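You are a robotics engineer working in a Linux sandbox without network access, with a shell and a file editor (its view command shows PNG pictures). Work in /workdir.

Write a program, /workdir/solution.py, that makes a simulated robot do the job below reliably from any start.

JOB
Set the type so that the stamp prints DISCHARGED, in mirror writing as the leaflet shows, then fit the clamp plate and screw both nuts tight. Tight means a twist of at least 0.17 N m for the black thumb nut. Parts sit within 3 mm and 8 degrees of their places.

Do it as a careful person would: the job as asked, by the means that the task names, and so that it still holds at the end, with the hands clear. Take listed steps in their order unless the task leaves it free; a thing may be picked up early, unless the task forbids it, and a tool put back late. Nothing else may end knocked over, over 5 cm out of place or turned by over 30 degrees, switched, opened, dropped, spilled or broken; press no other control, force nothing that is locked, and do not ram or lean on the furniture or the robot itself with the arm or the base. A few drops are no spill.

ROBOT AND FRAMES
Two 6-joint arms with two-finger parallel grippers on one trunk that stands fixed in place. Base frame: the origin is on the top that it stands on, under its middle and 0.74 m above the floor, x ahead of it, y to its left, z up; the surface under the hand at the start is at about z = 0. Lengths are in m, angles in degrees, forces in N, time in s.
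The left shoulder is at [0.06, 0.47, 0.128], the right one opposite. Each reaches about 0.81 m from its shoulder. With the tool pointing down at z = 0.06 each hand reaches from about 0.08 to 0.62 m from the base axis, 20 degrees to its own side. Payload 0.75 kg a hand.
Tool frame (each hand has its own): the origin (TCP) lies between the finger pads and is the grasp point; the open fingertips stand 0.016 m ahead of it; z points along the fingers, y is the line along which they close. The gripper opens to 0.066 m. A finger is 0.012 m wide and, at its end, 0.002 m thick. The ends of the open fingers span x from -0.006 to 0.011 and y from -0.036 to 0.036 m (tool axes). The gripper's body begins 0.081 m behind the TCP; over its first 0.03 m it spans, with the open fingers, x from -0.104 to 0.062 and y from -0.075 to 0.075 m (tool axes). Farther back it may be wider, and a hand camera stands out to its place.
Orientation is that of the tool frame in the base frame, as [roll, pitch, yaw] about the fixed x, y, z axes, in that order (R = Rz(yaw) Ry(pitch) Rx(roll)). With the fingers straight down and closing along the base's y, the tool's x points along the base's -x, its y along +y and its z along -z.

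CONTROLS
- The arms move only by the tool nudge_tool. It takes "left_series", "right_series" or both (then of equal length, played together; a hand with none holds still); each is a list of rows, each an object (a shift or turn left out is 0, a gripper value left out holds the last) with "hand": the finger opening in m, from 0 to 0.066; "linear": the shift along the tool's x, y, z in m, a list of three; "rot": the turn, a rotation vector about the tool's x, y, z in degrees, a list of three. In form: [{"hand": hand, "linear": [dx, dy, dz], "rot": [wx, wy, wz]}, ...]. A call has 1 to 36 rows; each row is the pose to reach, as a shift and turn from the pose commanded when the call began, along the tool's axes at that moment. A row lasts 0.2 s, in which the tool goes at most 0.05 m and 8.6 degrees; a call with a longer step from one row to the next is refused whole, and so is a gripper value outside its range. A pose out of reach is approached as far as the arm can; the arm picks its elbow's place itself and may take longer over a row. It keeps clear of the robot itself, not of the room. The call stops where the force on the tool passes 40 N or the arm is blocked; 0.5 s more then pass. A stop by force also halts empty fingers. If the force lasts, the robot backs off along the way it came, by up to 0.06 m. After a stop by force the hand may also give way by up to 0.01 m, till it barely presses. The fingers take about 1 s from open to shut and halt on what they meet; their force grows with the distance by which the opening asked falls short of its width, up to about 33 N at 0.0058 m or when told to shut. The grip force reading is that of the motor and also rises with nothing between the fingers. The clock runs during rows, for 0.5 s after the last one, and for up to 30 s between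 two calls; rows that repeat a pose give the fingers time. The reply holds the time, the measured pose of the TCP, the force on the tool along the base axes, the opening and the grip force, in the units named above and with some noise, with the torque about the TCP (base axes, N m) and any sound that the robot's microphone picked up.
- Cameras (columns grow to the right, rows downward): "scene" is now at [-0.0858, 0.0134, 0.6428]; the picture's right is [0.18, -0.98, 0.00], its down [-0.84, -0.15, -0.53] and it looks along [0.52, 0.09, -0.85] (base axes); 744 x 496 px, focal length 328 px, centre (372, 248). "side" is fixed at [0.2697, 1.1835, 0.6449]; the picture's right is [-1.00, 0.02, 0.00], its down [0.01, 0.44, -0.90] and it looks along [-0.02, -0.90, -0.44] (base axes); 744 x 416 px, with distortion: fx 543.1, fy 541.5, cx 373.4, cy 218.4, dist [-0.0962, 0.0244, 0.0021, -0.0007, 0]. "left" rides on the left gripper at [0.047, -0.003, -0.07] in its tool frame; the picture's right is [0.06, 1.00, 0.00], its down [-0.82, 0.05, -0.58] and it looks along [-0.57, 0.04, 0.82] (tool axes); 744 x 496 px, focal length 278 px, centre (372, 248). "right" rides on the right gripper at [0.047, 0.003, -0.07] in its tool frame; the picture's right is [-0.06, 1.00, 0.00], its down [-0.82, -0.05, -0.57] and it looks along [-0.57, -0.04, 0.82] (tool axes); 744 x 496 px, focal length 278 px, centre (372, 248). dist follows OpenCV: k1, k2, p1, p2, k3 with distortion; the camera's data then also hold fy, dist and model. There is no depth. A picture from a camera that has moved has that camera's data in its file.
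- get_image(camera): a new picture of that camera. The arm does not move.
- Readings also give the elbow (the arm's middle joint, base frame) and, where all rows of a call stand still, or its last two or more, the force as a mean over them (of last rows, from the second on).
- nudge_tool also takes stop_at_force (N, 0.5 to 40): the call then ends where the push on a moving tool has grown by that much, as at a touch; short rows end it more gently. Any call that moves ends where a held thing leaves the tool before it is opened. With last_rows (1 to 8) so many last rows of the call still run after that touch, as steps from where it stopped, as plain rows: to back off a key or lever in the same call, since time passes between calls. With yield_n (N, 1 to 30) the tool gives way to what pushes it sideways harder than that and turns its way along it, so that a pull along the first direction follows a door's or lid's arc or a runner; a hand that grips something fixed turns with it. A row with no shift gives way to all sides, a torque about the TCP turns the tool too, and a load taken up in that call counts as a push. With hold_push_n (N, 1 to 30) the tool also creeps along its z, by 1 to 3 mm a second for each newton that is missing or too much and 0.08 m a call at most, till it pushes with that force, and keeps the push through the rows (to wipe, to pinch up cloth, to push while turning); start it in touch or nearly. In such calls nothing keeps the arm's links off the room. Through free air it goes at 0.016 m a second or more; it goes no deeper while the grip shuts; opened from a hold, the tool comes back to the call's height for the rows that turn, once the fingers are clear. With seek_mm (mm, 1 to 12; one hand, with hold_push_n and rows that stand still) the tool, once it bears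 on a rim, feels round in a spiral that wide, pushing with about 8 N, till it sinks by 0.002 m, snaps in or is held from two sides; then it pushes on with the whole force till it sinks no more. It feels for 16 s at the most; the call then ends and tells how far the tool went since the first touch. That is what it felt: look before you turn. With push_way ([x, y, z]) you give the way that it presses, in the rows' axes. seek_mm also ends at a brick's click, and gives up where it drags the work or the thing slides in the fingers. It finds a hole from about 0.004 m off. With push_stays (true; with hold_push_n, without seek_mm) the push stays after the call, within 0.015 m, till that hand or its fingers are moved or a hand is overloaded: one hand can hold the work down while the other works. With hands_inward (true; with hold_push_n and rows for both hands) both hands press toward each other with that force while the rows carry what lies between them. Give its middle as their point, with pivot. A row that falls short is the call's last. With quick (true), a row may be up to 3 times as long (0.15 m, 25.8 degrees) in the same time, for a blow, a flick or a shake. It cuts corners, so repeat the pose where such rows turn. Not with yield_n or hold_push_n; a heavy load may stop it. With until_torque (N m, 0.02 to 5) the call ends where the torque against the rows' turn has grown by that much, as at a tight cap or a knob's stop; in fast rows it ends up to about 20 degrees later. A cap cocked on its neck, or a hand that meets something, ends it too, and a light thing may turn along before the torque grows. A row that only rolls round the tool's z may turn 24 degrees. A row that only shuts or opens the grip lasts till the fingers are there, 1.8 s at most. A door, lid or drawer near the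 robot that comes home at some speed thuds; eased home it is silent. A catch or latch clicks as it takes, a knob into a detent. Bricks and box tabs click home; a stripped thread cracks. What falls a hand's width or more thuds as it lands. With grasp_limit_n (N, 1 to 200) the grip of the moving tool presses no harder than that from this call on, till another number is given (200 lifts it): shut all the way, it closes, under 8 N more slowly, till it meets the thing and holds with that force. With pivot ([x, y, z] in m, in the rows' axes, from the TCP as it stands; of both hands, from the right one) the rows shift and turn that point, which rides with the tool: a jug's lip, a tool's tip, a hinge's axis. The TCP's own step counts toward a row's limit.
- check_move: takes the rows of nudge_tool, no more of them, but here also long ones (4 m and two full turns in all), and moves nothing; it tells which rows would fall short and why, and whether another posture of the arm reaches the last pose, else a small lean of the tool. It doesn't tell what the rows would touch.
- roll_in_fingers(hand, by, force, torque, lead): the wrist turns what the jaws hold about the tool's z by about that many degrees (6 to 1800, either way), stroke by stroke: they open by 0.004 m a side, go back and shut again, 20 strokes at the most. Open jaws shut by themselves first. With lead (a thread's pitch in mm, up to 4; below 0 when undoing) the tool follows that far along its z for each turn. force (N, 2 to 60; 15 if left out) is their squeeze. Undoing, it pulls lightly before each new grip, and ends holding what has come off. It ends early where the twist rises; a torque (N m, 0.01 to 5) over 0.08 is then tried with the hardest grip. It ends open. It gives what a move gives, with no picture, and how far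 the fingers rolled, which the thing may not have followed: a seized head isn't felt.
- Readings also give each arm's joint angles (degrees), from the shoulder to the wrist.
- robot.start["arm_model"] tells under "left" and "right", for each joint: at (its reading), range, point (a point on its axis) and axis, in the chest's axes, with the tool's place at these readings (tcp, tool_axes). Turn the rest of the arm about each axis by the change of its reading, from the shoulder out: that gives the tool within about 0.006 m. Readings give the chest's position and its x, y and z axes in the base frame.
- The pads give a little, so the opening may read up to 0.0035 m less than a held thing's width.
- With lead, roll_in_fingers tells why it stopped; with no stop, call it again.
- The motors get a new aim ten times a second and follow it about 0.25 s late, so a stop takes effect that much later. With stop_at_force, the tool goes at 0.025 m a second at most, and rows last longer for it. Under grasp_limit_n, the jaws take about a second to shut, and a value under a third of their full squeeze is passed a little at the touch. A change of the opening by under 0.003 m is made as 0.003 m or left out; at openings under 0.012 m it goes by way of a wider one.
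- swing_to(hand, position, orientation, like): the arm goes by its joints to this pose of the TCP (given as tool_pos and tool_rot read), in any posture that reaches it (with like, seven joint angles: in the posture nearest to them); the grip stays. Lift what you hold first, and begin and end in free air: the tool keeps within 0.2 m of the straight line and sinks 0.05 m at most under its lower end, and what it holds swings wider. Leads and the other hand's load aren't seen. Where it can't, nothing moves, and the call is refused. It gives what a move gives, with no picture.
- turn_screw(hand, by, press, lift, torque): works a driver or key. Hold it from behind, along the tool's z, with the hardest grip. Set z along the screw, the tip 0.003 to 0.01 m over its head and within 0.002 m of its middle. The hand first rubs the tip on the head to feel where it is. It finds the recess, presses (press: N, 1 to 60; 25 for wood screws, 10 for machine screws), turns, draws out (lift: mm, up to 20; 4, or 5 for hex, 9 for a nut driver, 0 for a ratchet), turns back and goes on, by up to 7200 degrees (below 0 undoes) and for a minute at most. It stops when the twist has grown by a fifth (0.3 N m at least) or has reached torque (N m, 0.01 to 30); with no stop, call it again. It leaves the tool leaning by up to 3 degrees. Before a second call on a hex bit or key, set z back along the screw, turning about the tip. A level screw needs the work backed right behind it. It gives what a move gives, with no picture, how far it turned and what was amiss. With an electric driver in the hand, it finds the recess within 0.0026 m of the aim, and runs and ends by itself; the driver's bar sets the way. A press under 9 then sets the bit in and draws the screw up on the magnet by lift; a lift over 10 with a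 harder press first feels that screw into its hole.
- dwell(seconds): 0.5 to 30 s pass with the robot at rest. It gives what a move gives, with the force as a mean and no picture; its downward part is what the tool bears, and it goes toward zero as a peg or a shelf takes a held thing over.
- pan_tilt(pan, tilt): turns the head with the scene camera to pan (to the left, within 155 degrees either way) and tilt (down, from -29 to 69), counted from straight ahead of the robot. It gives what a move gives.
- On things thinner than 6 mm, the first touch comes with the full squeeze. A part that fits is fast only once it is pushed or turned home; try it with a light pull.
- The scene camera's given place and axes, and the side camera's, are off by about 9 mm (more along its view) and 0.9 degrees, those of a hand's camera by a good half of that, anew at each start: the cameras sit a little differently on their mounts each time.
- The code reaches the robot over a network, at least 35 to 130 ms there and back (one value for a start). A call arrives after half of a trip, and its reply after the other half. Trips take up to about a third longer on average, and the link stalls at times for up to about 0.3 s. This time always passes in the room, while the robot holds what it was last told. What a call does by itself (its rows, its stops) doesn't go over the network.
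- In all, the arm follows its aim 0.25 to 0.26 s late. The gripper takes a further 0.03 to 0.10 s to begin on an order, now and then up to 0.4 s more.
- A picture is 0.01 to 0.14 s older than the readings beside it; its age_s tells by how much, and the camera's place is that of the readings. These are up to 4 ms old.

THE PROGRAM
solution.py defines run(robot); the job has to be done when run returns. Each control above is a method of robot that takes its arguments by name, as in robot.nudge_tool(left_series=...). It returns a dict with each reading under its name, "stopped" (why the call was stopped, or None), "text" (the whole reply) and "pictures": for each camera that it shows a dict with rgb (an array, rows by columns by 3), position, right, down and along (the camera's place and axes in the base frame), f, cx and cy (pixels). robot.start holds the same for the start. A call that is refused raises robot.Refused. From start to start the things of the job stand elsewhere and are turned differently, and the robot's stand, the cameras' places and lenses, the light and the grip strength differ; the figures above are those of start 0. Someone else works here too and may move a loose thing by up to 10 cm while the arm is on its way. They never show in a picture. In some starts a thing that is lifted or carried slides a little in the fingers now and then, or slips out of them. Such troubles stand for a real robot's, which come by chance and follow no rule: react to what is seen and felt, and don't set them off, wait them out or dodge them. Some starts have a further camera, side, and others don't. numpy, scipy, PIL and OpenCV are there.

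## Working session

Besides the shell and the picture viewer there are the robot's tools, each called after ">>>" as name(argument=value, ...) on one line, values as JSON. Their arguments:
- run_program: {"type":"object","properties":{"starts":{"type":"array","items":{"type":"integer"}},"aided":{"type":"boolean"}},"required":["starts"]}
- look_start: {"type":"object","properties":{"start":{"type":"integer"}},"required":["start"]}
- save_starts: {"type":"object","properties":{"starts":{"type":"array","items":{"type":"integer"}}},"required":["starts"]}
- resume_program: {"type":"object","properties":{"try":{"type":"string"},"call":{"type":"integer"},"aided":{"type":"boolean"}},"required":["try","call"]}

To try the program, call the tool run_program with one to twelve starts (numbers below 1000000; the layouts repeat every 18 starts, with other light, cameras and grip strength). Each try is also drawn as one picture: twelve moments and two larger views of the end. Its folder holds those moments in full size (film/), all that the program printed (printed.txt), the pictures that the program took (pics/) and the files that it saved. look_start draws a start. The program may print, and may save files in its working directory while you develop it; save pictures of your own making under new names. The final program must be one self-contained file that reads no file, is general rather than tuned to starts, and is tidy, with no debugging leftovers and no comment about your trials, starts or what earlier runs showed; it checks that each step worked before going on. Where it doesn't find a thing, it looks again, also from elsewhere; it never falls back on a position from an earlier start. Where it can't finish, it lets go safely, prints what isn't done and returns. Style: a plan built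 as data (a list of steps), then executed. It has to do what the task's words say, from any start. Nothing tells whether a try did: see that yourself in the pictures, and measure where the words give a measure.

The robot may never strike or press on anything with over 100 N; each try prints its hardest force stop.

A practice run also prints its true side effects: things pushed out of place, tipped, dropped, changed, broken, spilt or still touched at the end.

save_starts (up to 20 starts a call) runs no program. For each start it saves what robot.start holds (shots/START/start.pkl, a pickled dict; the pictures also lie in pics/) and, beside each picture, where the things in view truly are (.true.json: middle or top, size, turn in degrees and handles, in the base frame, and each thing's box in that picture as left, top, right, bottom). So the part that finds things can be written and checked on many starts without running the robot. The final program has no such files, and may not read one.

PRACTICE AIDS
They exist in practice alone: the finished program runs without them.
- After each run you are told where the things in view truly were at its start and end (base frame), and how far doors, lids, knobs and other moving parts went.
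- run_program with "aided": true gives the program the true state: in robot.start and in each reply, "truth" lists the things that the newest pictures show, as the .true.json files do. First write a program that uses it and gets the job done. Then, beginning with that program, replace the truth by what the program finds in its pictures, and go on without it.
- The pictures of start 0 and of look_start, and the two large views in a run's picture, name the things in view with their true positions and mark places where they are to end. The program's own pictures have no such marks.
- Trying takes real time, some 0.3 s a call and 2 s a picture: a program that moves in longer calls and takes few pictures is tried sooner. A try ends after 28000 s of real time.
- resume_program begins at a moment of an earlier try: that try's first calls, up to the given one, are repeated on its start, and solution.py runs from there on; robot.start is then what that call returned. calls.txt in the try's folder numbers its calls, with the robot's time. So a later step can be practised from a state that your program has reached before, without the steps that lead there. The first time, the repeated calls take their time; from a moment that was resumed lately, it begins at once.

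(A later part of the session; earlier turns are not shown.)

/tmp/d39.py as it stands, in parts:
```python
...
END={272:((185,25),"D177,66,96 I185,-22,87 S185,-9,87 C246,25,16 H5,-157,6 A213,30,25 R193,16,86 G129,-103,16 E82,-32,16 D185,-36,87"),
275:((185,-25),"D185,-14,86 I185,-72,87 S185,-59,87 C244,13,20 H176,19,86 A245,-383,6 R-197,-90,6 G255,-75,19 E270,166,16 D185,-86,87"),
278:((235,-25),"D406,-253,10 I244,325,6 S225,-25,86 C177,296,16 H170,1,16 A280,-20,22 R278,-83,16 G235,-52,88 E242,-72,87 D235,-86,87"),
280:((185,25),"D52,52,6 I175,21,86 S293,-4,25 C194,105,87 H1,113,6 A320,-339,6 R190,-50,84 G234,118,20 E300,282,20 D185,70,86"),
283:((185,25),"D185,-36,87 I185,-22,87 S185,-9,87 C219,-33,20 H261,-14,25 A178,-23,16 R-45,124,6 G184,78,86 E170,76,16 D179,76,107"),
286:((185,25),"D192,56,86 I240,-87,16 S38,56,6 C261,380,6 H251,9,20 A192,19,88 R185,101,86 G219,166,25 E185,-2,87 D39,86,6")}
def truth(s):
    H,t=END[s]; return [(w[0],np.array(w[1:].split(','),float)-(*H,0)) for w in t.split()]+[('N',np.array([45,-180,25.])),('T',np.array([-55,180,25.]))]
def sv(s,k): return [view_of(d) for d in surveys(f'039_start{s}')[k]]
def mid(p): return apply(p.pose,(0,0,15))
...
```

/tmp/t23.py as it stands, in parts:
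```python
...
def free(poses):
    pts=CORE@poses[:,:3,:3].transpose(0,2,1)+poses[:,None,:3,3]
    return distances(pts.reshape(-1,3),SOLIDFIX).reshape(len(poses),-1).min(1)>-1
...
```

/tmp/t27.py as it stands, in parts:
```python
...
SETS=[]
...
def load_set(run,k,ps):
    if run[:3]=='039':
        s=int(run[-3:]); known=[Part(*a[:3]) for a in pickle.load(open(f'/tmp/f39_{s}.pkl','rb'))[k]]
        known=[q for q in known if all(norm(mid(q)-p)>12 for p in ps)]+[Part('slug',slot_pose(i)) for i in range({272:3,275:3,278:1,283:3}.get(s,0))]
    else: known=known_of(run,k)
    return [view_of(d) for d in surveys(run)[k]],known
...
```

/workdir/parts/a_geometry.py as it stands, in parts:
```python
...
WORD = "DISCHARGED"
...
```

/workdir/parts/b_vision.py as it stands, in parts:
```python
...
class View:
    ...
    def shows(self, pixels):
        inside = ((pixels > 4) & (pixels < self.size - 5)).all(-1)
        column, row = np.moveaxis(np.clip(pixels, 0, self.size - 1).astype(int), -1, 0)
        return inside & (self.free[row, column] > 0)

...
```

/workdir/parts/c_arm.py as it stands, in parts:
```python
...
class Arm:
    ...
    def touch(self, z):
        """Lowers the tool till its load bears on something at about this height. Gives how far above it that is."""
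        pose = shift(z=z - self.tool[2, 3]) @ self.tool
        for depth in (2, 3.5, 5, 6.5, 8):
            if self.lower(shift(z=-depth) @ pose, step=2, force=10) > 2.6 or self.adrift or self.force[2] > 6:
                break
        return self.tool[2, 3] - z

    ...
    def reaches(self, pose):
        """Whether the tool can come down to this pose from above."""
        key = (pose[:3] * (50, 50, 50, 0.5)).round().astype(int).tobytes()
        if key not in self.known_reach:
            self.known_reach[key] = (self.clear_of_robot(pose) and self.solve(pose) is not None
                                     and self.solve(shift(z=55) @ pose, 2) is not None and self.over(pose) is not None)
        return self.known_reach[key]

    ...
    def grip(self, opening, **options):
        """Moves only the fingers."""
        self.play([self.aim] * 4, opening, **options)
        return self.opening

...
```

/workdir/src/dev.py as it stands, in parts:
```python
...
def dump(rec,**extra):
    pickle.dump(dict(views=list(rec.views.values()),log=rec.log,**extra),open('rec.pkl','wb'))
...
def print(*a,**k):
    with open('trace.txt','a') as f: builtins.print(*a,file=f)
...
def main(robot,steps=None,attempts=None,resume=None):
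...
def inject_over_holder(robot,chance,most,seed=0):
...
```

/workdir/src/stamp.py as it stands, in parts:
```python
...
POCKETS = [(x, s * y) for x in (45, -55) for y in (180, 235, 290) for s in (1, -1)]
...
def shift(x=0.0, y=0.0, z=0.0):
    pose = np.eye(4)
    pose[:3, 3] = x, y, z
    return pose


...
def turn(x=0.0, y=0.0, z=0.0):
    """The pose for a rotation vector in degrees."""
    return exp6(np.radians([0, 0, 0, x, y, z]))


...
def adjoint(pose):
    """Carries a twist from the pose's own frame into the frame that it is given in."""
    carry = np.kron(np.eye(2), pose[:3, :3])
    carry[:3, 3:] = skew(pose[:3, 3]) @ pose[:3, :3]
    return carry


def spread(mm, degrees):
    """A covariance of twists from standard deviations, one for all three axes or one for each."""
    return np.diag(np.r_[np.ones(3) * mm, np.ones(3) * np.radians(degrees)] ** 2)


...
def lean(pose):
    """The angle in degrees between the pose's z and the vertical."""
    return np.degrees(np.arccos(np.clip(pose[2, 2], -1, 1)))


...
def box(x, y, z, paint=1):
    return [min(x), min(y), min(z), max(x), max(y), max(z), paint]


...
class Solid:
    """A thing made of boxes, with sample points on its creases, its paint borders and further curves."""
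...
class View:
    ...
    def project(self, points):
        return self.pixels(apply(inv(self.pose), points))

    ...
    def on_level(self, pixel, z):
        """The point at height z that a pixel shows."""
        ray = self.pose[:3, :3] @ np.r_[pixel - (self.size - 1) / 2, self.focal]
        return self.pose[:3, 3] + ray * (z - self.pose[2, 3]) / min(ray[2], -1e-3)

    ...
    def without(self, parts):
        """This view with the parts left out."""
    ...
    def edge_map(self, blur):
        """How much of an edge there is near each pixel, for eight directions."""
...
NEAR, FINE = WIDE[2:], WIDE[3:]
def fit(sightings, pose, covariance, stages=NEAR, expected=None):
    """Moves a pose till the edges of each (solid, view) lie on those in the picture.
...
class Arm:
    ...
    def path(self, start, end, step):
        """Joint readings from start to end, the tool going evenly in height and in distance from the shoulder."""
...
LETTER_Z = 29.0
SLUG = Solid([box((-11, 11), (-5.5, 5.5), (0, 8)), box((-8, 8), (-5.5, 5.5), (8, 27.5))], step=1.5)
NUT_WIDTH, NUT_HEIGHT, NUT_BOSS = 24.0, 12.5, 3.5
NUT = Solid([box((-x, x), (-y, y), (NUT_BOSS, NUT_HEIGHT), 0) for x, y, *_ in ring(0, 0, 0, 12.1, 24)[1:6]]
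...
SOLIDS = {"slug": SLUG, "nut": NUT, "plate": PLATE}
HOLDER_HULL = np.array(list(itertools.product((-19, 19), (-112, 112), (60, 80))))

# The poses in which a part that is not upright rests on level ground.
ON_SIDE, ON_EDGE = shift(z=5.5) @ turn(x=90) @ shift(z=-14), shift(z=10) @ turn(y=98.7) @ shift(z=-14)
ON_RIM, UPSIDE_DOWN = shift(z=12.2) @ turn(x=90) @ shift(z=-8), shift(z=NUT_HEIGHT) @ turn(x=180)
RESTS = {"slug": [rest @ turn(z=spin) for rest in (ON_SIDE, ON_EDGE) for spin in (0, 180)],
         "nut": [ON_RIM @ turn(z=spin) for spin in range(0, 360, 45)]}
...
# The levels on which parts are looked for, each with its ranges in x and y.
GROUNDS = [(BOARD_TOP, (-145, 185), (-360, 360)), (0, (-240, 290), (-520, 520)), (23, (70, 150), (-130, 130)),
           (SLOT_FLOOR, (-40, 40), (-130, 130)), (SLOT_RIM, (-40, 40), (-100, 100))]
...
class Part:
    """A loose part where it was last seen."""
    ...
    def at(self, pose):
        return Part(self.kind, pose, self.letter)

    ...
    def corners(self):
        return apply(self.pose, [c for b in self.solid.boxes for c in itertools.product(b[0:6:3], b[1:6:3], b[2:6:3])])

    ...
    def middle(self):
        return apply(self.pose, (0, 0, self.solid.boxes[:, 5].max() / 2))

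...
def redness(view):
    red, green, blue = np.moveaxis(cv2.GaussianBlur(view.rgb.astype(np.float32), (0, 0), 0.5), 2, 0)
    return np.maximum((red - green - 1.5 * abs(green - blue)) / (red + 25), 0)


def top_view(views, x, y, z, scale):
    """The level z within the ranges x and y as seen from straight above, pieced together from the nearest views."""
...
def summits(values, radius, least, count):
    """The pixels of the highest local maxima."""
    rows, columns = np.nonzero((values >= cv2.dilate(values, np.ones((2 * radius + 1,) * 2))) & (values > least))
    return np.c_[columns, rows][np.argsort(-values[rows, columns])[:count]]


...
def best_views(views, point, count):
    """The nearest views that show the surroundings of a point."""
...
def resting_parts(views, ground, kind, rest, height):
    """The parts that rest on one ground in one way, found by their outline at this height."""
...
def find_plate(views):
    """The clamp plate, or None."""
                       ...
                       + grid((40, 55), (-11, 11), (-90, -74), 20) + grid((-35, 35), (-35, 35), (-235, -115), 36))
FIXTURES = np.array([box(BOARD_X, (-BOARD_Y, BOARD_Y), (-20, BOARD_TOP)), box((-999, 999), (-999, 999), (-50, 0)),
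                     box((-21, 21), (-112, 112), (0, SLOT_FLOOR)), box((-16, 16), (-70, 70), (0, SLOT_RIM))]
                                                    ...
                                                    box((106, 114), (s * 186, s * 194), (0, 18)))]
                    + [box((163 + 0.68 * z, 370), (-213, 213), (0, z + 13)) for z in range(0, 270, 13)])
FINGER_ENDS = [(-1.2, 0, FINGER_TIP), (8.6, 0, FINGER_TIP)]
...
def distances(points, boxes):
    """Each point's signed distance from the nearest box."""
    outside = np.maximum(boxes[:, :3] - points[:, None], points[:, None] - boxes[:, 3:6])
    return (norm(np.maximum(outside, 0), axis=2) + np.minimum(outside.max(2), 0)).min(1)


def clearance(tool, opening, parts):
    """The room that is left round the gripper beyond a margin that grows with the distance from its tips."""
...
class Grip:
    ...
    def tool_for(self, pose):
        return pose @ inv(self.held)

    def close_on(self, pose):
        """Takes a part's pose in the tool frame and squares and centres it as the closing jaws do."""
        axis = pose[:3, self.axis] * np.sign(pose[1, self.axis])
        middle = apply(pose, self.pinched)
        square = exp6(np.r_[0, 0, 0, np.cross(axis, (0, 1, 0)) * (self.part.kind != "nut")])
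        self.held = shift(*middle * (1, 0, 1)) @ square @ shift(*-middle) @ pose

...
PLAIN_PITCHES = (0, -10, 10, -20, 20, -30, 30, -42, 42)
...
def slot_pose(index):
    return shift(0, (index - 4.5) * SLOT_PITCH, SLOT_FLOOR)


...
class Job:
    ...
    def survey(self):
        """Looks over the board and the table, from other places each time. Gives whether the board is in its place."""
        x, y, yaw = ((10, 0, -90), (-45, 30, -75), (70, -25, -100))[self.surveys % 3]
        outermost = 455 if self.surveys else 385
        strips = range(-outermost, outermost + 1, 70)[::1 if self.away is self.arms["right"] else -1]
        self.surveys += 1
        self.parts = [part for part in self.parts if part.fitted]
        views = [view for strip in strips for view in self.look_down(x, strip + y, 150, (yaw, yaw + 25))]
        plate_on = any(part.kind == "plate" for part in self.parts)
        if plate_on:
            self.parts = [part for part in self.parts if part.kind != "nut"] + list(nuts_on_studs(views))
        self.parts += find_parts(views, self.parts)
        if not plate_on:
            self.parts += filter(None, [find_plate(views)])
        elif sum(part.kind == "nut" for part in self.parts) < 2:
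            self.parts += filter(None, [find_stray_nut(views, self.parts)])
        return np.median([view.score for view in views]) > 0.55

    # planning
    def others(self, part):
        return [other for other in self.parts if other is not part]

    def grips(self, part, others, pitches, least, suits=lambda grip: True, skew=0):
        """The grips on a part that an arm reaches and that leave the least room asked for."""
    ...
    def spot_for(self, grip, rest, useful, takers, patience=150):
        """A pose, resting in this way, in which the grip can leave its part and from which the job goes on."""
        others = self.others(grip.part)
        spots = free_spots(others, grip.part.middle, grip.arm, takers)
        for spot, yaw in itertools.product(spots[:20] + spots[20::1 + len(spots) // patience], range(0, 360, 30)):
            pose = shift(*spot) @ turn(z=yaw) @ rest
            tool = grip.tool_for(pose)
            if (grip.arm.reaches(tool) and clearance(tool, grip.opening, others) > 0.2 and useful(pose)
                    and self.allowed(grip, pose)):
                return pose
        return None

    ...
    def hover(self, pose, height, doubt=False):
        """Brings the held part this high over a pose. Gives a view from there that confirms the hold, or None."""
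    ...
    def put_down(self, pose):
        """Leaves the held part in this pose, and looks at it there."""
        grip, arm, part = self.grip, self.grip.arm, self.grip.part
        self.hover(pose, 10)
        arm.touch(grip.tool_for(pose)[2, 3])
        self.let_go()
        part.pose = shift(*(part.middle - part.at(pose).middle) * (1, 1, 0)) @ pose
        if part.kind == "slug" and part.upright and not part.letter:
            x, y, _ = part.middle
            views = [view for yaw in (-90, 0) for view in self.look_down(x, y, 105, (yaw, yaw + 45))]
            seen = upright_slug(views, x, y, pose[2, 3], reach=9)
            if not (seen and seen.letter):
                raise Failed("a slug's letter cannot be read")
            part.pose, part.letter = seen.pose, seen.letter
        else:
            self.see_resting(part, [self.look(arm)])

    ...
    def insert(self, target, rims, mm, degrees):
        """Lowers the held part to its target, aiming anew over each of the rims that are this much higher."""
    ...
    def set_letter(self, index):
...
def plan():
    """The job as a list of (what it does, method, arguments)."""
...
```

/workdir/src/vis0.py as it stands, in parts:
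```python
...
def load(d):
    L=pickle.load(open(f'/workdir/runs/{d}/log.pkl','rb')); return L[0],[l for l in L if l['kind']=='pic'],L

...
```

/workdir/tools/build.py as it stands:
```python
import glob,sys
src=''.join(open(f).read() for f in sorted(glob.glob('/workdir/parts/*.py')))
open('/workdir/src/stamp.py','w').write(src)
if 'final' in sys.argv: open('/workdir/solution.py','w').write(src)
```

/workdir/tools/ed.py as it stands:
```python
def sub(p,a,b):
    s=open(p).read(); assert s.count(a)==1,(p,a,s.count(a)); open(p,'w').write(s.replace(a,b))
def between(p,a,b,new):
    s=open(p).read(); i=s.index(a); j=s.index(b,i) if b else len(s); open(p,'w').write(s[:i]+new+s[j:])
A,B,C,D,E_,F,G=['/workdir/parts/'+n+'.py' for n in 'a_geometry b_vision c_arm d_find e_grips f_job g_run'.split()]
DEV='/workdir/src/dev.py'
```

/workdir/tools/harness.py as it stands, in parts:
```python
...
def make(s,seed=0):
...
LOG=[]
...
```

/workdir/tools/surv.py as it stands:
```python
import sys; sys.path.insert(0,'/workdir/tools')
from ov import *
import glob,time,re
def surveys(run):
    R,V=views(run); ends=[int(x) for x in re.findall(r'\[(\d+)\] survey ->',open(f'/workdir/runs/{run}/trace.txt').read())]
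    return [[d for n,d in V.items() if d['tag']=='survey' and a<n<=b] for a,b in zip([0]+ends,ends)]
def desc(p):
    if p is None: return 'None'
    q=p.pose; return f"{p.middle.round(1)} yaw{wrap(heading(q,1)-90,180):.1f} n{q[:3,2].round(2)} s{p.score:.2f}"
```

```bash
cd /workdir; python - <<'E'
import sys; sys.path.insert(0,'tools')
from ed import *
sub(D,'''ON_RIM, UPSIDE_DOWN =''','''ON_LETTER = shift(z=30) @ turn(x=180)
ON_RIM, UPSIDE_DOWN =''')
sub(D,'''NUT_WIDTH, NUT_HEIGHT, NUT_BOSS =''','''ROUGH_SLUG = Solid(SLUG.boxes, step=4)
NUT_WIDTH, NUT_HEIGHT, NUT_BOSS =''')
sub(D,'''HOLDER_HULL = np.array(list(itertools.product((-19, 19), (-112, 112), (60, 80))))
''','''HOLDER_HULL = np.array(list(itertools.product((-19, 19), (-112, 112), (60, 80))))
HOLDER_RED_EDGE = [(20, 111, 66), (20, -111, 66), (-20, -111, 66), (-20, 111, 66)]
''')
sub(E_,'''FIXTURES = np.array(''','''LEAFLET = [box((163 + 0.68 * z, 370), (-213, 213), (0, z + 13)) for z in range(0, 270, 13)]
FIXTURES = np.array(''')
sub(E_,'''                    + [box((163 + 0.68 * z, 370), (-213, 213), (0, z + 13)) for z in range(0, 270, 13)])''','''                    + LEAFLET)''')
open(D,'a').write('''

def red_spots(views, count):
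    """The points over the table that are reddest in several near views."""
    reds, points = [], []
    for view in views:
        red = np.clip((redness(view) - 0.25) / 0.2, 0, 1) * np.pad(view.free[8:-8, 8:-8], 8)
        cv2.polylines(red, [view.project(HOLDER_RED_EDGE).astype(np.int32)], True, 0, 7)
        reds.append(cv2.GaussianBlur(red, (0, 0), 2.5))
        points += [view.on_level(pixel, z) for pixel in summits(reds[-1], 8, 0.02, 60)
                   if (abs(view.on_level(pixel, 0)[:2]) < (450, 560)).all() for z in range(2, 122, 2)]
    points = np.reshape(points, (-1, 3))
    points, votes, spots = points[distances(points, np.array(LEAFLET)) > 5], [], []
    for view, red in zip(views, reds):
        column, row = np.clip(view.project(points) + 0.5, 0, view.size - 1).astype(int).T
        votes.append(np.sqrt(red[row, column]) * (norm(points - view.pose[:3, 3], axis=1) < 330))
    votes = np.sort(votes, 0)[:-1].sum(0)
    while len(spots) < count and votes.max(initial=0) > 0.1:
        spots.append(points[votes.argmax()])
        votes *= norm(points - spots[-1], axis=1) > 14
    return spots


def slug_merits(views, poses, blur):
    """How well a slug's edges lie on those in the views for each pose, or 0 where it would be inside something."""
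    points, tangents, boxes = map(np.float32, (ROUGH_SLUG.points, ROUGH_SLUG.tangents, ROUGH_SLUG.boxes))
    total = np.zeros(len(poses))
    for view in views:
        to_camera = np.float32(inv(view.pose) @ poses)
        axes, origin = to_camera[:, :3, :3], to_camera[:, None, :3, 3]
        pixels, ahead = (view.pixels(p @ axes.transpose(0, 2, 1) + origin) for p in (points, points + tangents))
        du, dv = np.moveaxis(ahead - pixels, 2, 0)
        direction = np.round(np.arctan2(-du, dv) / np.pi * 8).astype(int) % 8
        nearer = (points - 0.004 * origin @ axes)[:, :, None]
        visible = ~((nearer > boxes[:, :3]) & (nearer < boxes[:, 3:6])).all(3).any(2)
        column, row = np.moveaxis(np.clip(pixels + 0.5, 0, view.size - 1).astype(int), 2, 0)
        total += (view.edge_map(blur)[direction, row, column] * visible).sum(1) / visible.sum(1)
    room = [distances(poses[:, :3] @ (0, 0, z, 1), FIXTURES[:3]) for z in (4, 24)]
    return total * (np.min(room, 0) > 2)


def propped_slug(views, spot):
    """The slug, tilted in any way, that fits best with its letter near a spot. Many guesses climb side by side."""
    def jolts(count, mm, degrees, height):
        twists = chance.normal(0, np.sqrt(np.diag(spread(mm, degrees))), (count, 6))
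        return shift(z=height) @ [np.eye(4), *map(exp6, twists)] @ shift(z=-height)

    views, chance = best_views(views, spot, 5), np.random.default_rng(0)
    if len(views) < 2:
        return None
    poses = shift(*spot) @ shift(z=-LETTER_Z) @ jolts(4000, 2.5, 200, LETTER_Z)
    poses = poses[np.argsort(-slug_merits(views, poses, 2))[:100]]
    for scale in np.geomspace(1, 0.2, 12):
        tries = (poses[:, None] @ jolts(10, 2 * scale, 10 * scale, 18)).reshape(-1, 4, 4)
        at_spot = norm(tries[:, :3] @ (0, 0, LETTER_Z, 1) - spot, axis=1) < 9
        merits = (slug_merits(views, tries, 2 if scale > 0.5 else 1) * at_spot).reshape(len(poses), -1)
        poses = tries[np.arange(len(poses)) * merits.shape[1] + merits.argmax(1)]
    carry, slug = adjoint(shift(z=14)), Part("slug", None)
    fits = [fit([(SLUG, view) for view in views], pose, carry @ spread(2, 8) @ carry.T, FINE)[:2]
            for pose in poses[np.argsort(-merits.max(1))[:8]]]
    slug.pose, slug.score = max(fits, key=lambda found: found[1])
    return slug if slug.score > 0.48 else None


def find_stray_slug(views, known):
    """A further slug that leans on something or stands on its letter, or None."""
    views = [view.without(part for part in known if part.kind == "slug") for view in views]
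    slugs = [propped_slug(views, spot) for spot in red_spots(views, 6)]
    if not any(slugs):
        slugs = [slug for ground in GROUNDS[:2] for slug in resting_parts(views, ground, "slug", ON_LETTER, 30)]
    return max(filter(None, slugs), key=lambda slug: slug.score, default=None)
''')
sub(F,'''            self.parts += filter(None, [find_plate(views)])
        elif sum(part.kind == "nut" for part in self.parts) < 2:
''','''            self.parts += filter(None, [find_plate(views)])
            if sum(part.kind == "slug" for part in self.parts) < len(POCKETS):
                self.parts += filter(None, [find_stray_slug(views, self.parts)])
        elif sum(part.kind == "nut" for part in self.parts) < 2:
''')
E
python tools/build.py
cat > /tmp/t28.py <<'E'
import sys; sys.path[:0]=['/workdir/tools','/tmp']
from t27 import SETS,load_set
from d39 import *
import stamp
OUT=[]
for run,k,ps in SETS[int(sys.argv[1])::2]:
    raw,known=load_set(run,k,ps); out=''; T=[]
    for v in raw: v.layers=np.dstack([v.rgb.astype(np.float32), redness(v)])
    for i in range(len(ps)+1):
        t0=time.process_time(); f=stamp.find_stray_slug(raw,known); T.append(time.process_time()-t0)
        if f is None: break
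        known.append(f); j=[j for j,p in enumerate(ps) if norm(mid(f)-p)<3]
        out+=f" #{j[0]}" if j else f" BAD{mid(f).round().astype(int).tolist()}"
        out+=f"[ln{lean(f.pose):.0f} s{f.score:.2f}]"
        if j: OUT.append((run,k,ps[j[0]],f.pose))
    print(run[-3:],k,f'{max(T):.0f}s of {len(ps)}:',out,flush=True)
pickle.dump(OUT,open(f'/tmp/strays{sys.argv[1]}.pkl','wb'))
E
(OMP_NUM_THREADS=1 python /tmp/t28.py 0 & OMP_NUM_THREADS=1 python /tmp/t28.py 1; wait) 2>&1 | sort
```

```text
218 -1 5s of 1:  #0[ln96 s0.64]
218 -2 6s of 1:  #0[ln95 s0.68]
218 -3 5s of 1:  #0[ln95 s0.69]
218 -4 5s of 1:  #0[ln96 s0.66]
225 1 6s of 1:  #0[ln72 s0.55]
225 2 6s of 1: 
272 -1 6s of 1:  #0[ln90 s0.66]
272 -2 7s of 1:  #0[ln90 s0.53] BAD[27, 5, 26][ln2 s0.48]
272 -3 6s of 1:  #0[ln89 s0.55]
275 -1 5s of 1:  #0[ln94 s0.67]
275 -2 6s of 1:  #0[ln92 s0.67]
275 -3 5s of 1:  #0[ln95 s0.62]
278 -1 7s of 3:  BAD[5, -5, 100][ln140 s0.68] #0[ln60 s0.60] #2[ln65 s0.60]
278 -2 8s of 3:  #0[ln61 s0.65]
278 -3 7s of 3:  #2[ln59 s0.59]
280 -1 6s of 2:  #0[ln89 s0.62]
280 -2 7s of 2:  #1[ln119 s0.63] #0[ln88 s0.62]
280 -3 7s of 2:  #0[ln89 s0.57] #1[ln120 s0.54]
283 -1 6s of 4:  #3[ln1 s0.52] #1[ln93 s0.54] #0[ln180 s0.64] BAD[29, -37, 25][ln180 s0.51]
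283 -2 8s of 4:  #3[ln1 s0.62] #1[ln91 s0.54] #0[ln180 s0.64]
283 -3 7s of 4:  #3[ln1 s0.57] #1[ln92 s0.49] #0[ln180 s0.63]
286 -1 7s of 4:  BAD[0, -27, 90][ln57 s0.57] #3[ln91 s0.55] #0[ln67 s0.55]
286 -2 7s of 4:  #3[ln91 s0.52] #0[ln69 s0.54]
286 -3 7s of 4:  #1[ln126 s0.62] #3[ln89 s0.58] #2[ln66 s0.52]
```

```bash
cd /workdir; python - <<'E'
import sys; sys.path.insert(0,'tools')
from ed import *
between(D,'def find_stray_slug',None,'''def find_stray_slug(views, known):
    """A further slug that leans on something or stands on its letter, or None."""
    def best(slugs):
        further = (slug for slug in slugs if slug and all(norm(slug.middle - part.middle) > 11 for part in known))
        return max(further, key=lambda slug: slug.score, default=None)

    known = [part for part in known if part.kind == "slug"]
    letters = [part.at(part.pose @ shift(z=2.5)) for part in known]
    return (best(propped_slug(views, spot) for spot in red_spots([view.without(letters) for view in views], 6))
            or best(slug for ground in GROUNDS[:2] for slug in resting_parts(views, ground, "slug", ON_LETTER, 30)))
''')
E
python tools/build.py;(OMP_NUM_THREADS=1 python /tmp/t28.py 0 & OMP_NUM_THREADS=1 python /tmp/t28.py 1; wait) 2>&1 | sort
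```

```text
218 -1 5s of 1:  #0[ln96 s0.64]
218 -2 5s of 1:  #0[ln95 s0.68]
218 -3 5s of 1:  #0[ln95 s0.69]
218 -4 6s of 1:  #0[ln96 s0.66]
225 1 6s of 1:  #0[ln72 s0.56]
225 2 6s of 1: 
272 -1 6s of 1:  #0[ln90 s0.55]
272 -2 7s of 1:  #0[ln90 s0.54]
272 -3 6s of 1:  #0[ln90 s0.54]
275 -1 5s of 1:  #0[ln94 s0.67]
275 -2 6s of 1:  #0[ln92 s0.67]
275 -3 5s of 1:  #0[ln95 s0.61]
278 -1 7s of 3:  #0[ln60 s0.60] #1[ln54 s0.57] #2[ln66 s0.48]
278 -2 7s of 3:  #0[ln61 s0.65] #2[ln69 s0.50]
278 -3 7s of 3:  #1[ln54 s0.56] #2[ln69 s0.54]
280 -1 6s of 2:  #0[ln90 s0.62]
280 -2 7s of 2:  #1[ln119 s0.64] #0[ln90 s0.60]
280 -3 7s of 2:  #0[ln90 s0.57] #1[ln120 s0.54]
283 -1 6s of 4:  #3[ln0 s0.55] #0[ln180 s0.64]
283 -2 8s of 4:  #3[ln1 s0.61] #0[ln180 s0.64]
283 -3 6s of 4:  #3[ln1 s0.60] #0[ln180 s0.63]
286 -1 7s of 4:  BAD[0, -27, 90][ln57 s0.57] #3[ln90 s0.56] #0[ln68 s0.52]
286 -2 8s of 4:  #3[ln91 s0.52] #0[ln70 s0.50]
286 -3 7s of 4:  #1[ln127 s0.61] #3[ln89 s0.55] #2[ln67 s0.51]
```

```bash
cd /workdir; cat > /tmp/t29.py <<'E'
import sys; sys.path[:0]=['/workdir/tools','/tmp']
from d39 import *
import harness
from harness import make,LOG
S={}
for i in (0,1):
    for run,k,p,pose in pickle.load(open(f'/tmp/strays{i}.pkl','rb')): S[int(run[-3:]),tuple(p)]=pose
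for s in END:
    F=[Part(*a[:3]) for f in pickle.load(open(f'/tmp/f39_{s}.pkl','rb')).values() for a in f if a[0]=='slug']
    job,H=make(s%18)
    for L,p in truth(s):
        q=min(F,key=lambda q:norm(mid(q)-p))
        if norm(mid(q)-p)<2.5 and all(norm(mid(o)-p)>5 for o in job.parts) and not (q.upright and abs(p[2]-87)<1): S.setdefault((s,tuple(p.astype(int).tolist())),q.pose)
S[283,(-15,51,16)]=shift(-15,51,10)@turn(z=-2+90)@ON_SIDE; S[283,(-7,-48,16)]=shift(-7,-48,10)@turn(z=-40)@ON_SIDE; S[275,(-382,-65,6)]=shift(-382,-65,0)@turn(z=75)@ON_SIDE
if __name__=='__main__':
  for (s,p),pose in sorted(S.items())[int(sys.argv[1])::2]:
    job,H=make(s%18,1); n={272:3,275:3,278:1,283:3,218:2}.get(s,0)
    job.parts=[q for q in job.parts if q.kind!='slug' or q.letter in ('N','T')]
    for i in range(n): q=Part('slug',slot_pose(i),WORD[i]); q.fitted=True; job.parts.append(q)
    q=Part('slug',pose.copy()); q.true=WORD[n]; q.letter=WORD[n] if q.upright else None; job.parts.append(q); LOG.clear(); t0=time.process_time()
    try: job.set_letter(n)
    except Failed as e: LOG.append(f'FAIL')
    print(s,p,f'ln{lean(pose):.0f}',''.join(LOG),f'{time.process_time()-t0:.0f}s',flush=True)
E
(OMP_NUM_THREADS=1 python /tmp/t29.py 0 & OMP_NUM_THREADS=1 python /tmp/t29.py 1; wait) 2>&1 | sort | paste - - 
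```

```text
218 (79, -51, 20) ln96 FAIL 148s	225 (-5, -61, 87) ln72 r0/1>r33/1^r0/3>l0/6 39s
272 (-103, -57, 16) ln90 r0/1>r33/1^r0/19 0s	272 (-180, -182, 6) ln90 r28/1^r0/22 0s
272 (-56, -128, 16) ln90 r0/0>r28/1^r0/22 0s	272 (-8, 41, 96) ln1 l0/42>l0/6 0s
272 (28, 5, 25) ln0 l20/-4 1s	272 (61, 0, 16) ln90 l30/-1n>l33/1^l0/11 1s
272 (8, -9, 86) ln90 l33/2^l0/3 0s	275 (-382, -65, 6) ln90 r33/1^r0/10 0s
275 (-9, 44, 86) ln90 l0/2>l46/0^l0/19 0s	275 (0, 11, 86) ln90 l33/1^l0/19 0s
275 (59, 38, 20) ln99 l20/2>l33/1^l0/27 1s	275 (70, -50, 19) ln94 FAIL 248s
275 (85, 191, 16) ln90 l0/1>l33/1^l0/18 0s	278 (-10, 0, 86) ln90 r33/1^r0/11 0s
278 (-65, 26, 16) ln90 l0/1>l33/1^r0/3 1s	278 (0, -27, 88) ln54 l33/2^r0/6 0s
278 (43, -58, 16) ln90 r20/1n>r33/1^r10/7 1s	278 (45, 5, 22) ln61 r28/-1^r0/5 0s
278 (7, -47, 87) ln69 r52/-1^r10/2 14s	280 (-10, -4, 86) ln90 r0/2>r33/1^r0/19 0s
280 (-133, 27, 6) ln90 l20/0>l33/1^l0/26 2s	280 (-184, 88, 6) ln90 l0/1>l33/1^l0/13 0s
280 (0, 45, 86) ln90 l33/2^l0/10 0s	280 (108, -29, 25) ln0 r0/4 0s
280 (115, 257, 20) ln99 l33/1^l0/27 0s	280 (49, 93, 20) ln99 l0/1n>l33/1^l0/6 0s
280 (5, -75, 84) ln119 FAIL 270s	280 (9, 80, 87) ln90 l0/1>l33/1^l0/12 0s
283 (-15, 51, 16) ln90 FAIL 3s	283 (-230, 99, 6) ln90 l0/1>l46/0^l0/19 0s
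283 (-6, 51, 107) ln0 l0/75>l0/6 0s	283 (-7, -48, 16) ln90 FAIL 3s
283 (34, -58, 20) ln99 r42/-1n>r33/1^r0/3 1s	283 (76, -39, 25) ln180 r46/2>r0/2>r33/1^r0/3 1s
286 (-146, 61, 6) ln91 l0/1>l33/1^l0/27 2s	286 (-147, 31, 6) ln90 l20/1>l33/1^l0/27 1s
286 (0, -27, 87) ln67 l33/0^l0/5 0s	286 (0, 76, 86) ln127 l0/2>l33/1^l0/27 1s
286 (55, -112, 16) ln90 r10/1>r33/1^r0/27 0s	286 (66, -16, 20) ln98 l0/0n>l33/1^l10/1 1s
286 (7, -6, 88) ln68 l33/2^l20/5 0s	286 (7, 31, 86) ln90 l33/2^l0/10 0s
```

```bash
cd /workdir; cat > /tmp/t30.py <<'E'
import sys; sys.path[:0]=['/workdir/tools','/tmp']
from t29 import *
for s,p in [(218,(79,-51,20)),(275,(70,-50,19)),(280,(5,-75,84)),(225,(-5,-61,87))]:
    pose=S[s,p]; job,H=make(s%18,1); job.parts=[q for q in job.parts if q.kind!='slug']; q=Part('slug',pose); o=list(job.parts); job.parts.append(q)
    rest=max(RESTS['slug'],key=lambda r:r[2,:3]@pose[2,:3]); print(s,'up',pose[2,:3].round(2),rest[2,:3].round(2))
    for least in (0.3,-1.5):
      G=list(job.grips(q,o,PLAIN_PITCHES,least))
      print(' ',least,len(G),' '.join(f"{g.arm.side[0]}a{g.axis}p{180-lean(g.tool_for(pose)):.0f}h{g.pinched[2]:.0f}:{clearance(g.tool_for(shift(-500)@rest),g.opening,[]):.1f}" for g in G[:14]))
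E
OMP_NUM_THREADS=1 python /tmp/t30.py
```

```text
218 up [-0.57 -0.81 -0.11] [ 0. -1.  0.]
  0.3 24 ra2p0h15:-5.7 la2p0h15:-5.7 ra2p0h15:-4.9 la2p0h15:-4.9 ra2p0h15:-5.6 la2p0h15:-5.6 ra2p0h15:-4.8 la2p0h15:-4.8 ra2p10h15:-5.8 la2p10h15:-5.8 ra2p10h15:-4.8 la2p10h15:-4.8 ra2p10h15:-5.6 la2p10h15:-5.6
  -1.5 28 ra2p0h15:-5.7 la2p0h15:-5.7 ra2p0h15:-4.9 la2p0h15:-4.9 ra2p0h15:-5.6 la2p0h15:-5.6 ra2p0h15:-4.8 la2p0h15:-4.8 ra2p10h15:-5.8 la2p10h15:-5.8 ra2p10h15:-4.8 la2p10h15:-4.8 ra2p10h15:-5.6 la2p10h15:-5.6
275 up [ 0.36 -0.93 -0.07] [ 0. -1.  0.]
  0.3 0 
  -1.5 17 ra2p0h15:-4.1 ra2p10h15:-3.6 ra2p10h15:-3.5 ra2p10h15:-4.8 la2p10h15:-4.8 ra2p10h15:-4.5 la2p10h15:-4.5 ra2p10h15:-4.3 la2p10h15:-4.3 ra2p20h15:-4.5 la2p20h15:-4.5 ra2p20h15:-4.3 la2p20h15:-4.3 ra2p20h15:-3.9
280 up [ 0.07  0.87 -0.49] [0. 1. 0.]
  0.3 12 ra0p0h25:-3.9 la0p0h25:-3.9 ra0p10h19:-2.3 ra0p10h25:-2.9 ra0p20h19:-1.2 ra0p20h25:-1.9 ra0p30h16:-2.1 ra0p30h19:-0.4 ra0p30h25:-1.0 ra0p42h16:-2.9 ra0p42h19:-1.2 ra0p42h25:-1.7
  -1.5 30 ra0p0h25:-3.9 la0p0h25:-3.9 ra0p0h25:-3.8 la0p0h25:-3.8 ra0p10h19:-2.3 ra0p10h19:-2.1 ra0p10h25:-2.9 ra0p10h25:-2.8 ra0p20h19:-1.2 ra0p20h19:-1.1 ra0p20h22:-3.4 ra0p20h25:-1.9 ra0p20h22:-3.3 ra0p20h25:-1.8
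225 up [0.95 0.01 0.31] [ 0.99  0.   -0.15]
  0.3 64 ra1p0h16:0.0 la1p0h16:0.0 ra1p0h20:-0.6 la1p0h20:-0.6 ra1p0h22:0.6 la1p0h22:0.6 ra1p0h26:0.0 la1p0h26:0.0 ra1p0h16:0.0 la1p0h16:0.0 ra1p0h20:-0.6 la1p0h20:-0.6 ra1p0h22:0.7 la1p0h22:0.7
  -1.5 174 ra1p0h16:0.0 la1p0h16:0.0 ra1p0h20:-0.6 la1p0h20:-0.6 ra1p0h12:0.6 la1p0h12:0.6 ra1p0h22:0.6 la1p0h22:0.6 ra1p0h26:0.0 la1p0h26:0.0 ra1p0h18:1.2 la1p0h18:1.2 ra2p0h15:-6.5 la2p0h15:-6.5
```

```bash
cd /workdir; python - <<'E'
import sys; sys.path.insert(0,'tools')
from ed import *
sub(E_,'''    def close_on(self, pose):''','''    def release(self, pose):
        """Where to let go of a part that is to rest in this pose: higher, if the fingers reach below a lying slug."""
        if self.part.kind != "slug" or lean(pose) < 45:
            return pose
        on_bare_table = shift(-700, 0, -self.part.at(pose).corners[:, 2].min()) @ pose
        return shift(z=np.clip(0.5 - clearance(self.tool_for(on_bare_table), self.opening, []), 0, 7)) @ pose

    def close_on(self, pose):''')
sub(F,'''        others = self.others(grip.part)
        spots = free_spots''','''        others, release = self.others(grip.part), grip.release(rest)
        spots = free_spots''')
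sub(F,'''            tool = grip.tool_for(pose)
            if (grip.arm.reaches(tool) and clearance''','''            tool = grip.tool_for(shift(*spot) @ turn(z=yaw) @ release)
            if (grip.arm.reaches(tool) and clearance''')
sub(F,'''        self.hover(pose, 10)
        arm.touch(grip.tool_for(pose)[2, 3])
''','''        self.hover(grip.release(pose), 10)
        arm.touch(grip.tool_for(grip.release(pose))[2, 3])
''')
E
python tools/build.py
(OMP_NUM_THREADS=1 python /tmp/t29.py 0 & OMP_NUM_THREADS=1 python /tmp/t29.py 1; wait) 2>&1 | sort | grep -v " [0-2]s$"
cat > /tmp/t31.py <<'E'
import sys; sys.path[:0]=['/workdir/tools','/tmp']
from d39 import *
vs=sv(283,-3)+sv(283,-2)+sv(283,-1); p=np.array([0,0,30.])
vs=[v for v in vs if v.shows(v.project(p[None]))[0]]
vs.sort(key=lambda v:-abs(v.pose[0,3])/norm(v.pose[:3,3]-p)); row=[]
for v in vs[:4]:
    c=v.project(p[None])[0]; w=int(170*278/norm(v.pose[:3,3]-p)); row.append(cv2.resize(cv2.getRectSubPix(v.rgb,(w,w),tuple(map(float,c))),(300,300),interpolation=cv2.INTER_CUBIC)); print(v.pose[:3,3].round())
a=cv2.imread('/workdir/shots/4/pics/000_scene.png'); b=cv2.imread('/workdir/shots/9/pics/000_scene.png')
top=np.uint8((np.hstack(row)[...,::-1]/255.)**.6*255)
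cv2.imwrite('v/stray.png',np.vstack([top,np.hstack([cv2.resize(i[150:300,280:580],(600,300),interpolation=cv2.INTER_CUBIC) for i in (a,b)])]))
E
OMP_NUM_THREADS=1 python /tmp/t31.py
```

```text
278 (7, -47, 87) ln69 r52/-1^r10/2 16s
283 (-15, 51, 16) ln90 FAIL 3s
283 (-7, -48, 16) ln90 FAIL 3s
[ 76.  61. 219.]
[  81. -113.  224.]
[ 79. 128. 217.]
[-60.  45. 218.]
```

View /workdir/v/stray.png

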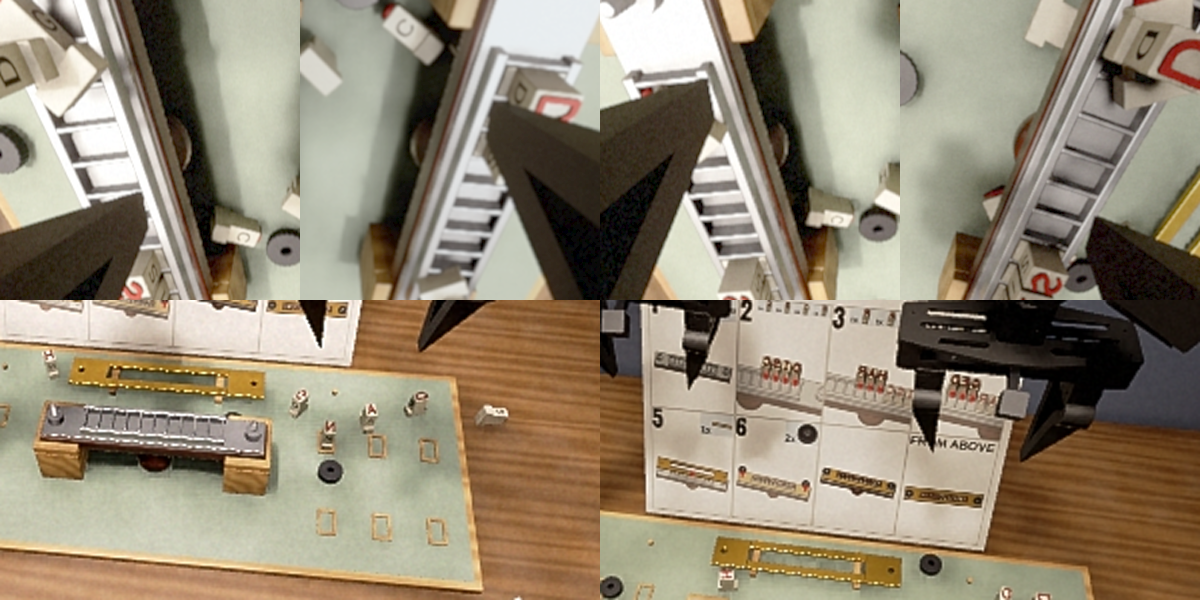

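```bash
cd /workdir; cat > /tmp/t32.py <<'E'
import sys; sys.path[:0]=['/workdir/tools','/tmp']
from d39 import *
import stamp
g=(0,(-460,290),(-520,520)); row=[]
for s in (275,283,286,278):
  for k in (-3,-2,-1):
    vs=sv(s,k); t0=time.process_time()
    F=[q for rest in (("slug", ON_SIDE, 11), ("slug", ON_EDGE, 18), ("nut", np.eye(4), NUT_HEIGHT)) for q in resting_parts(vs,g,*rest)]
    print(s,k,f'{time.process_time()-t0:.0f}s',[(q.kind,mid(q).round().astype(int).tolist(),round(float(q.score),2)) for q in F if q.middle[0]<-200])
    if s==275: row.append(np.uint8(top_view(vs,g[1],g[2],11,.5).rgb))
cv2.imwrite('v/stray.png',np.hstack(row)[...,::-1])
E
OMP_NUM_THREADS=1 python /tmp/t32.py
```

```text
275 -3 4s []
275 -2 4s []
275 -1 4s []
283 -3 4s [('slug', [-231, 99, 6], 0.7)]
283 -2 3s []
283 -1 4s [('slug', [-230, 98, 6], 0.69)]
286 -3 3s []
286 -2 3s []
286 -1 4s []
278 -3 4s []
278 -2 4s []
278 -1 4s []
```

View /workdir/v/stray.png

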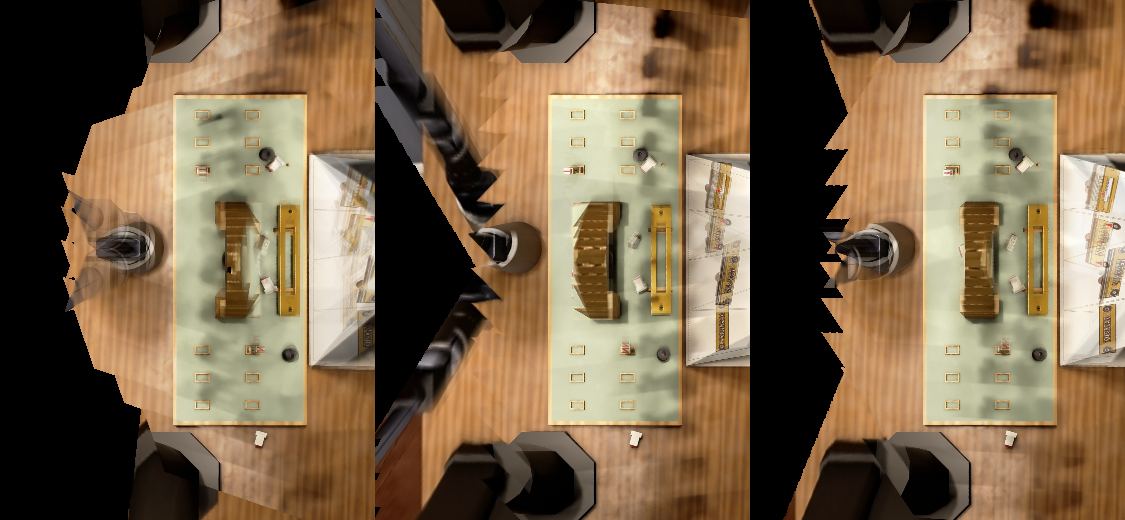

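```bash
cd /workdir; python - <<'E'
import sys; sys.path.insert(0,'tools')
from ed import *
sub(D,'(0, (-240, 290), (-520, 520))','(0, (-320, 290), (-520, 520))')
E
python tools/build.py; cat > solution.py <<'E'
import sys; sys.path.insert(0,'/workdir/src')
import dev,stamp
def run(robot):
    dev.inject_over_holder(robot,0.45,5)
    dev.main(robot,stamp.plan()[:15],10)
E
rm -rf /tmp/parts_v40; cp -r parts /tmp/parts_v40
```

```text
(no output)
```

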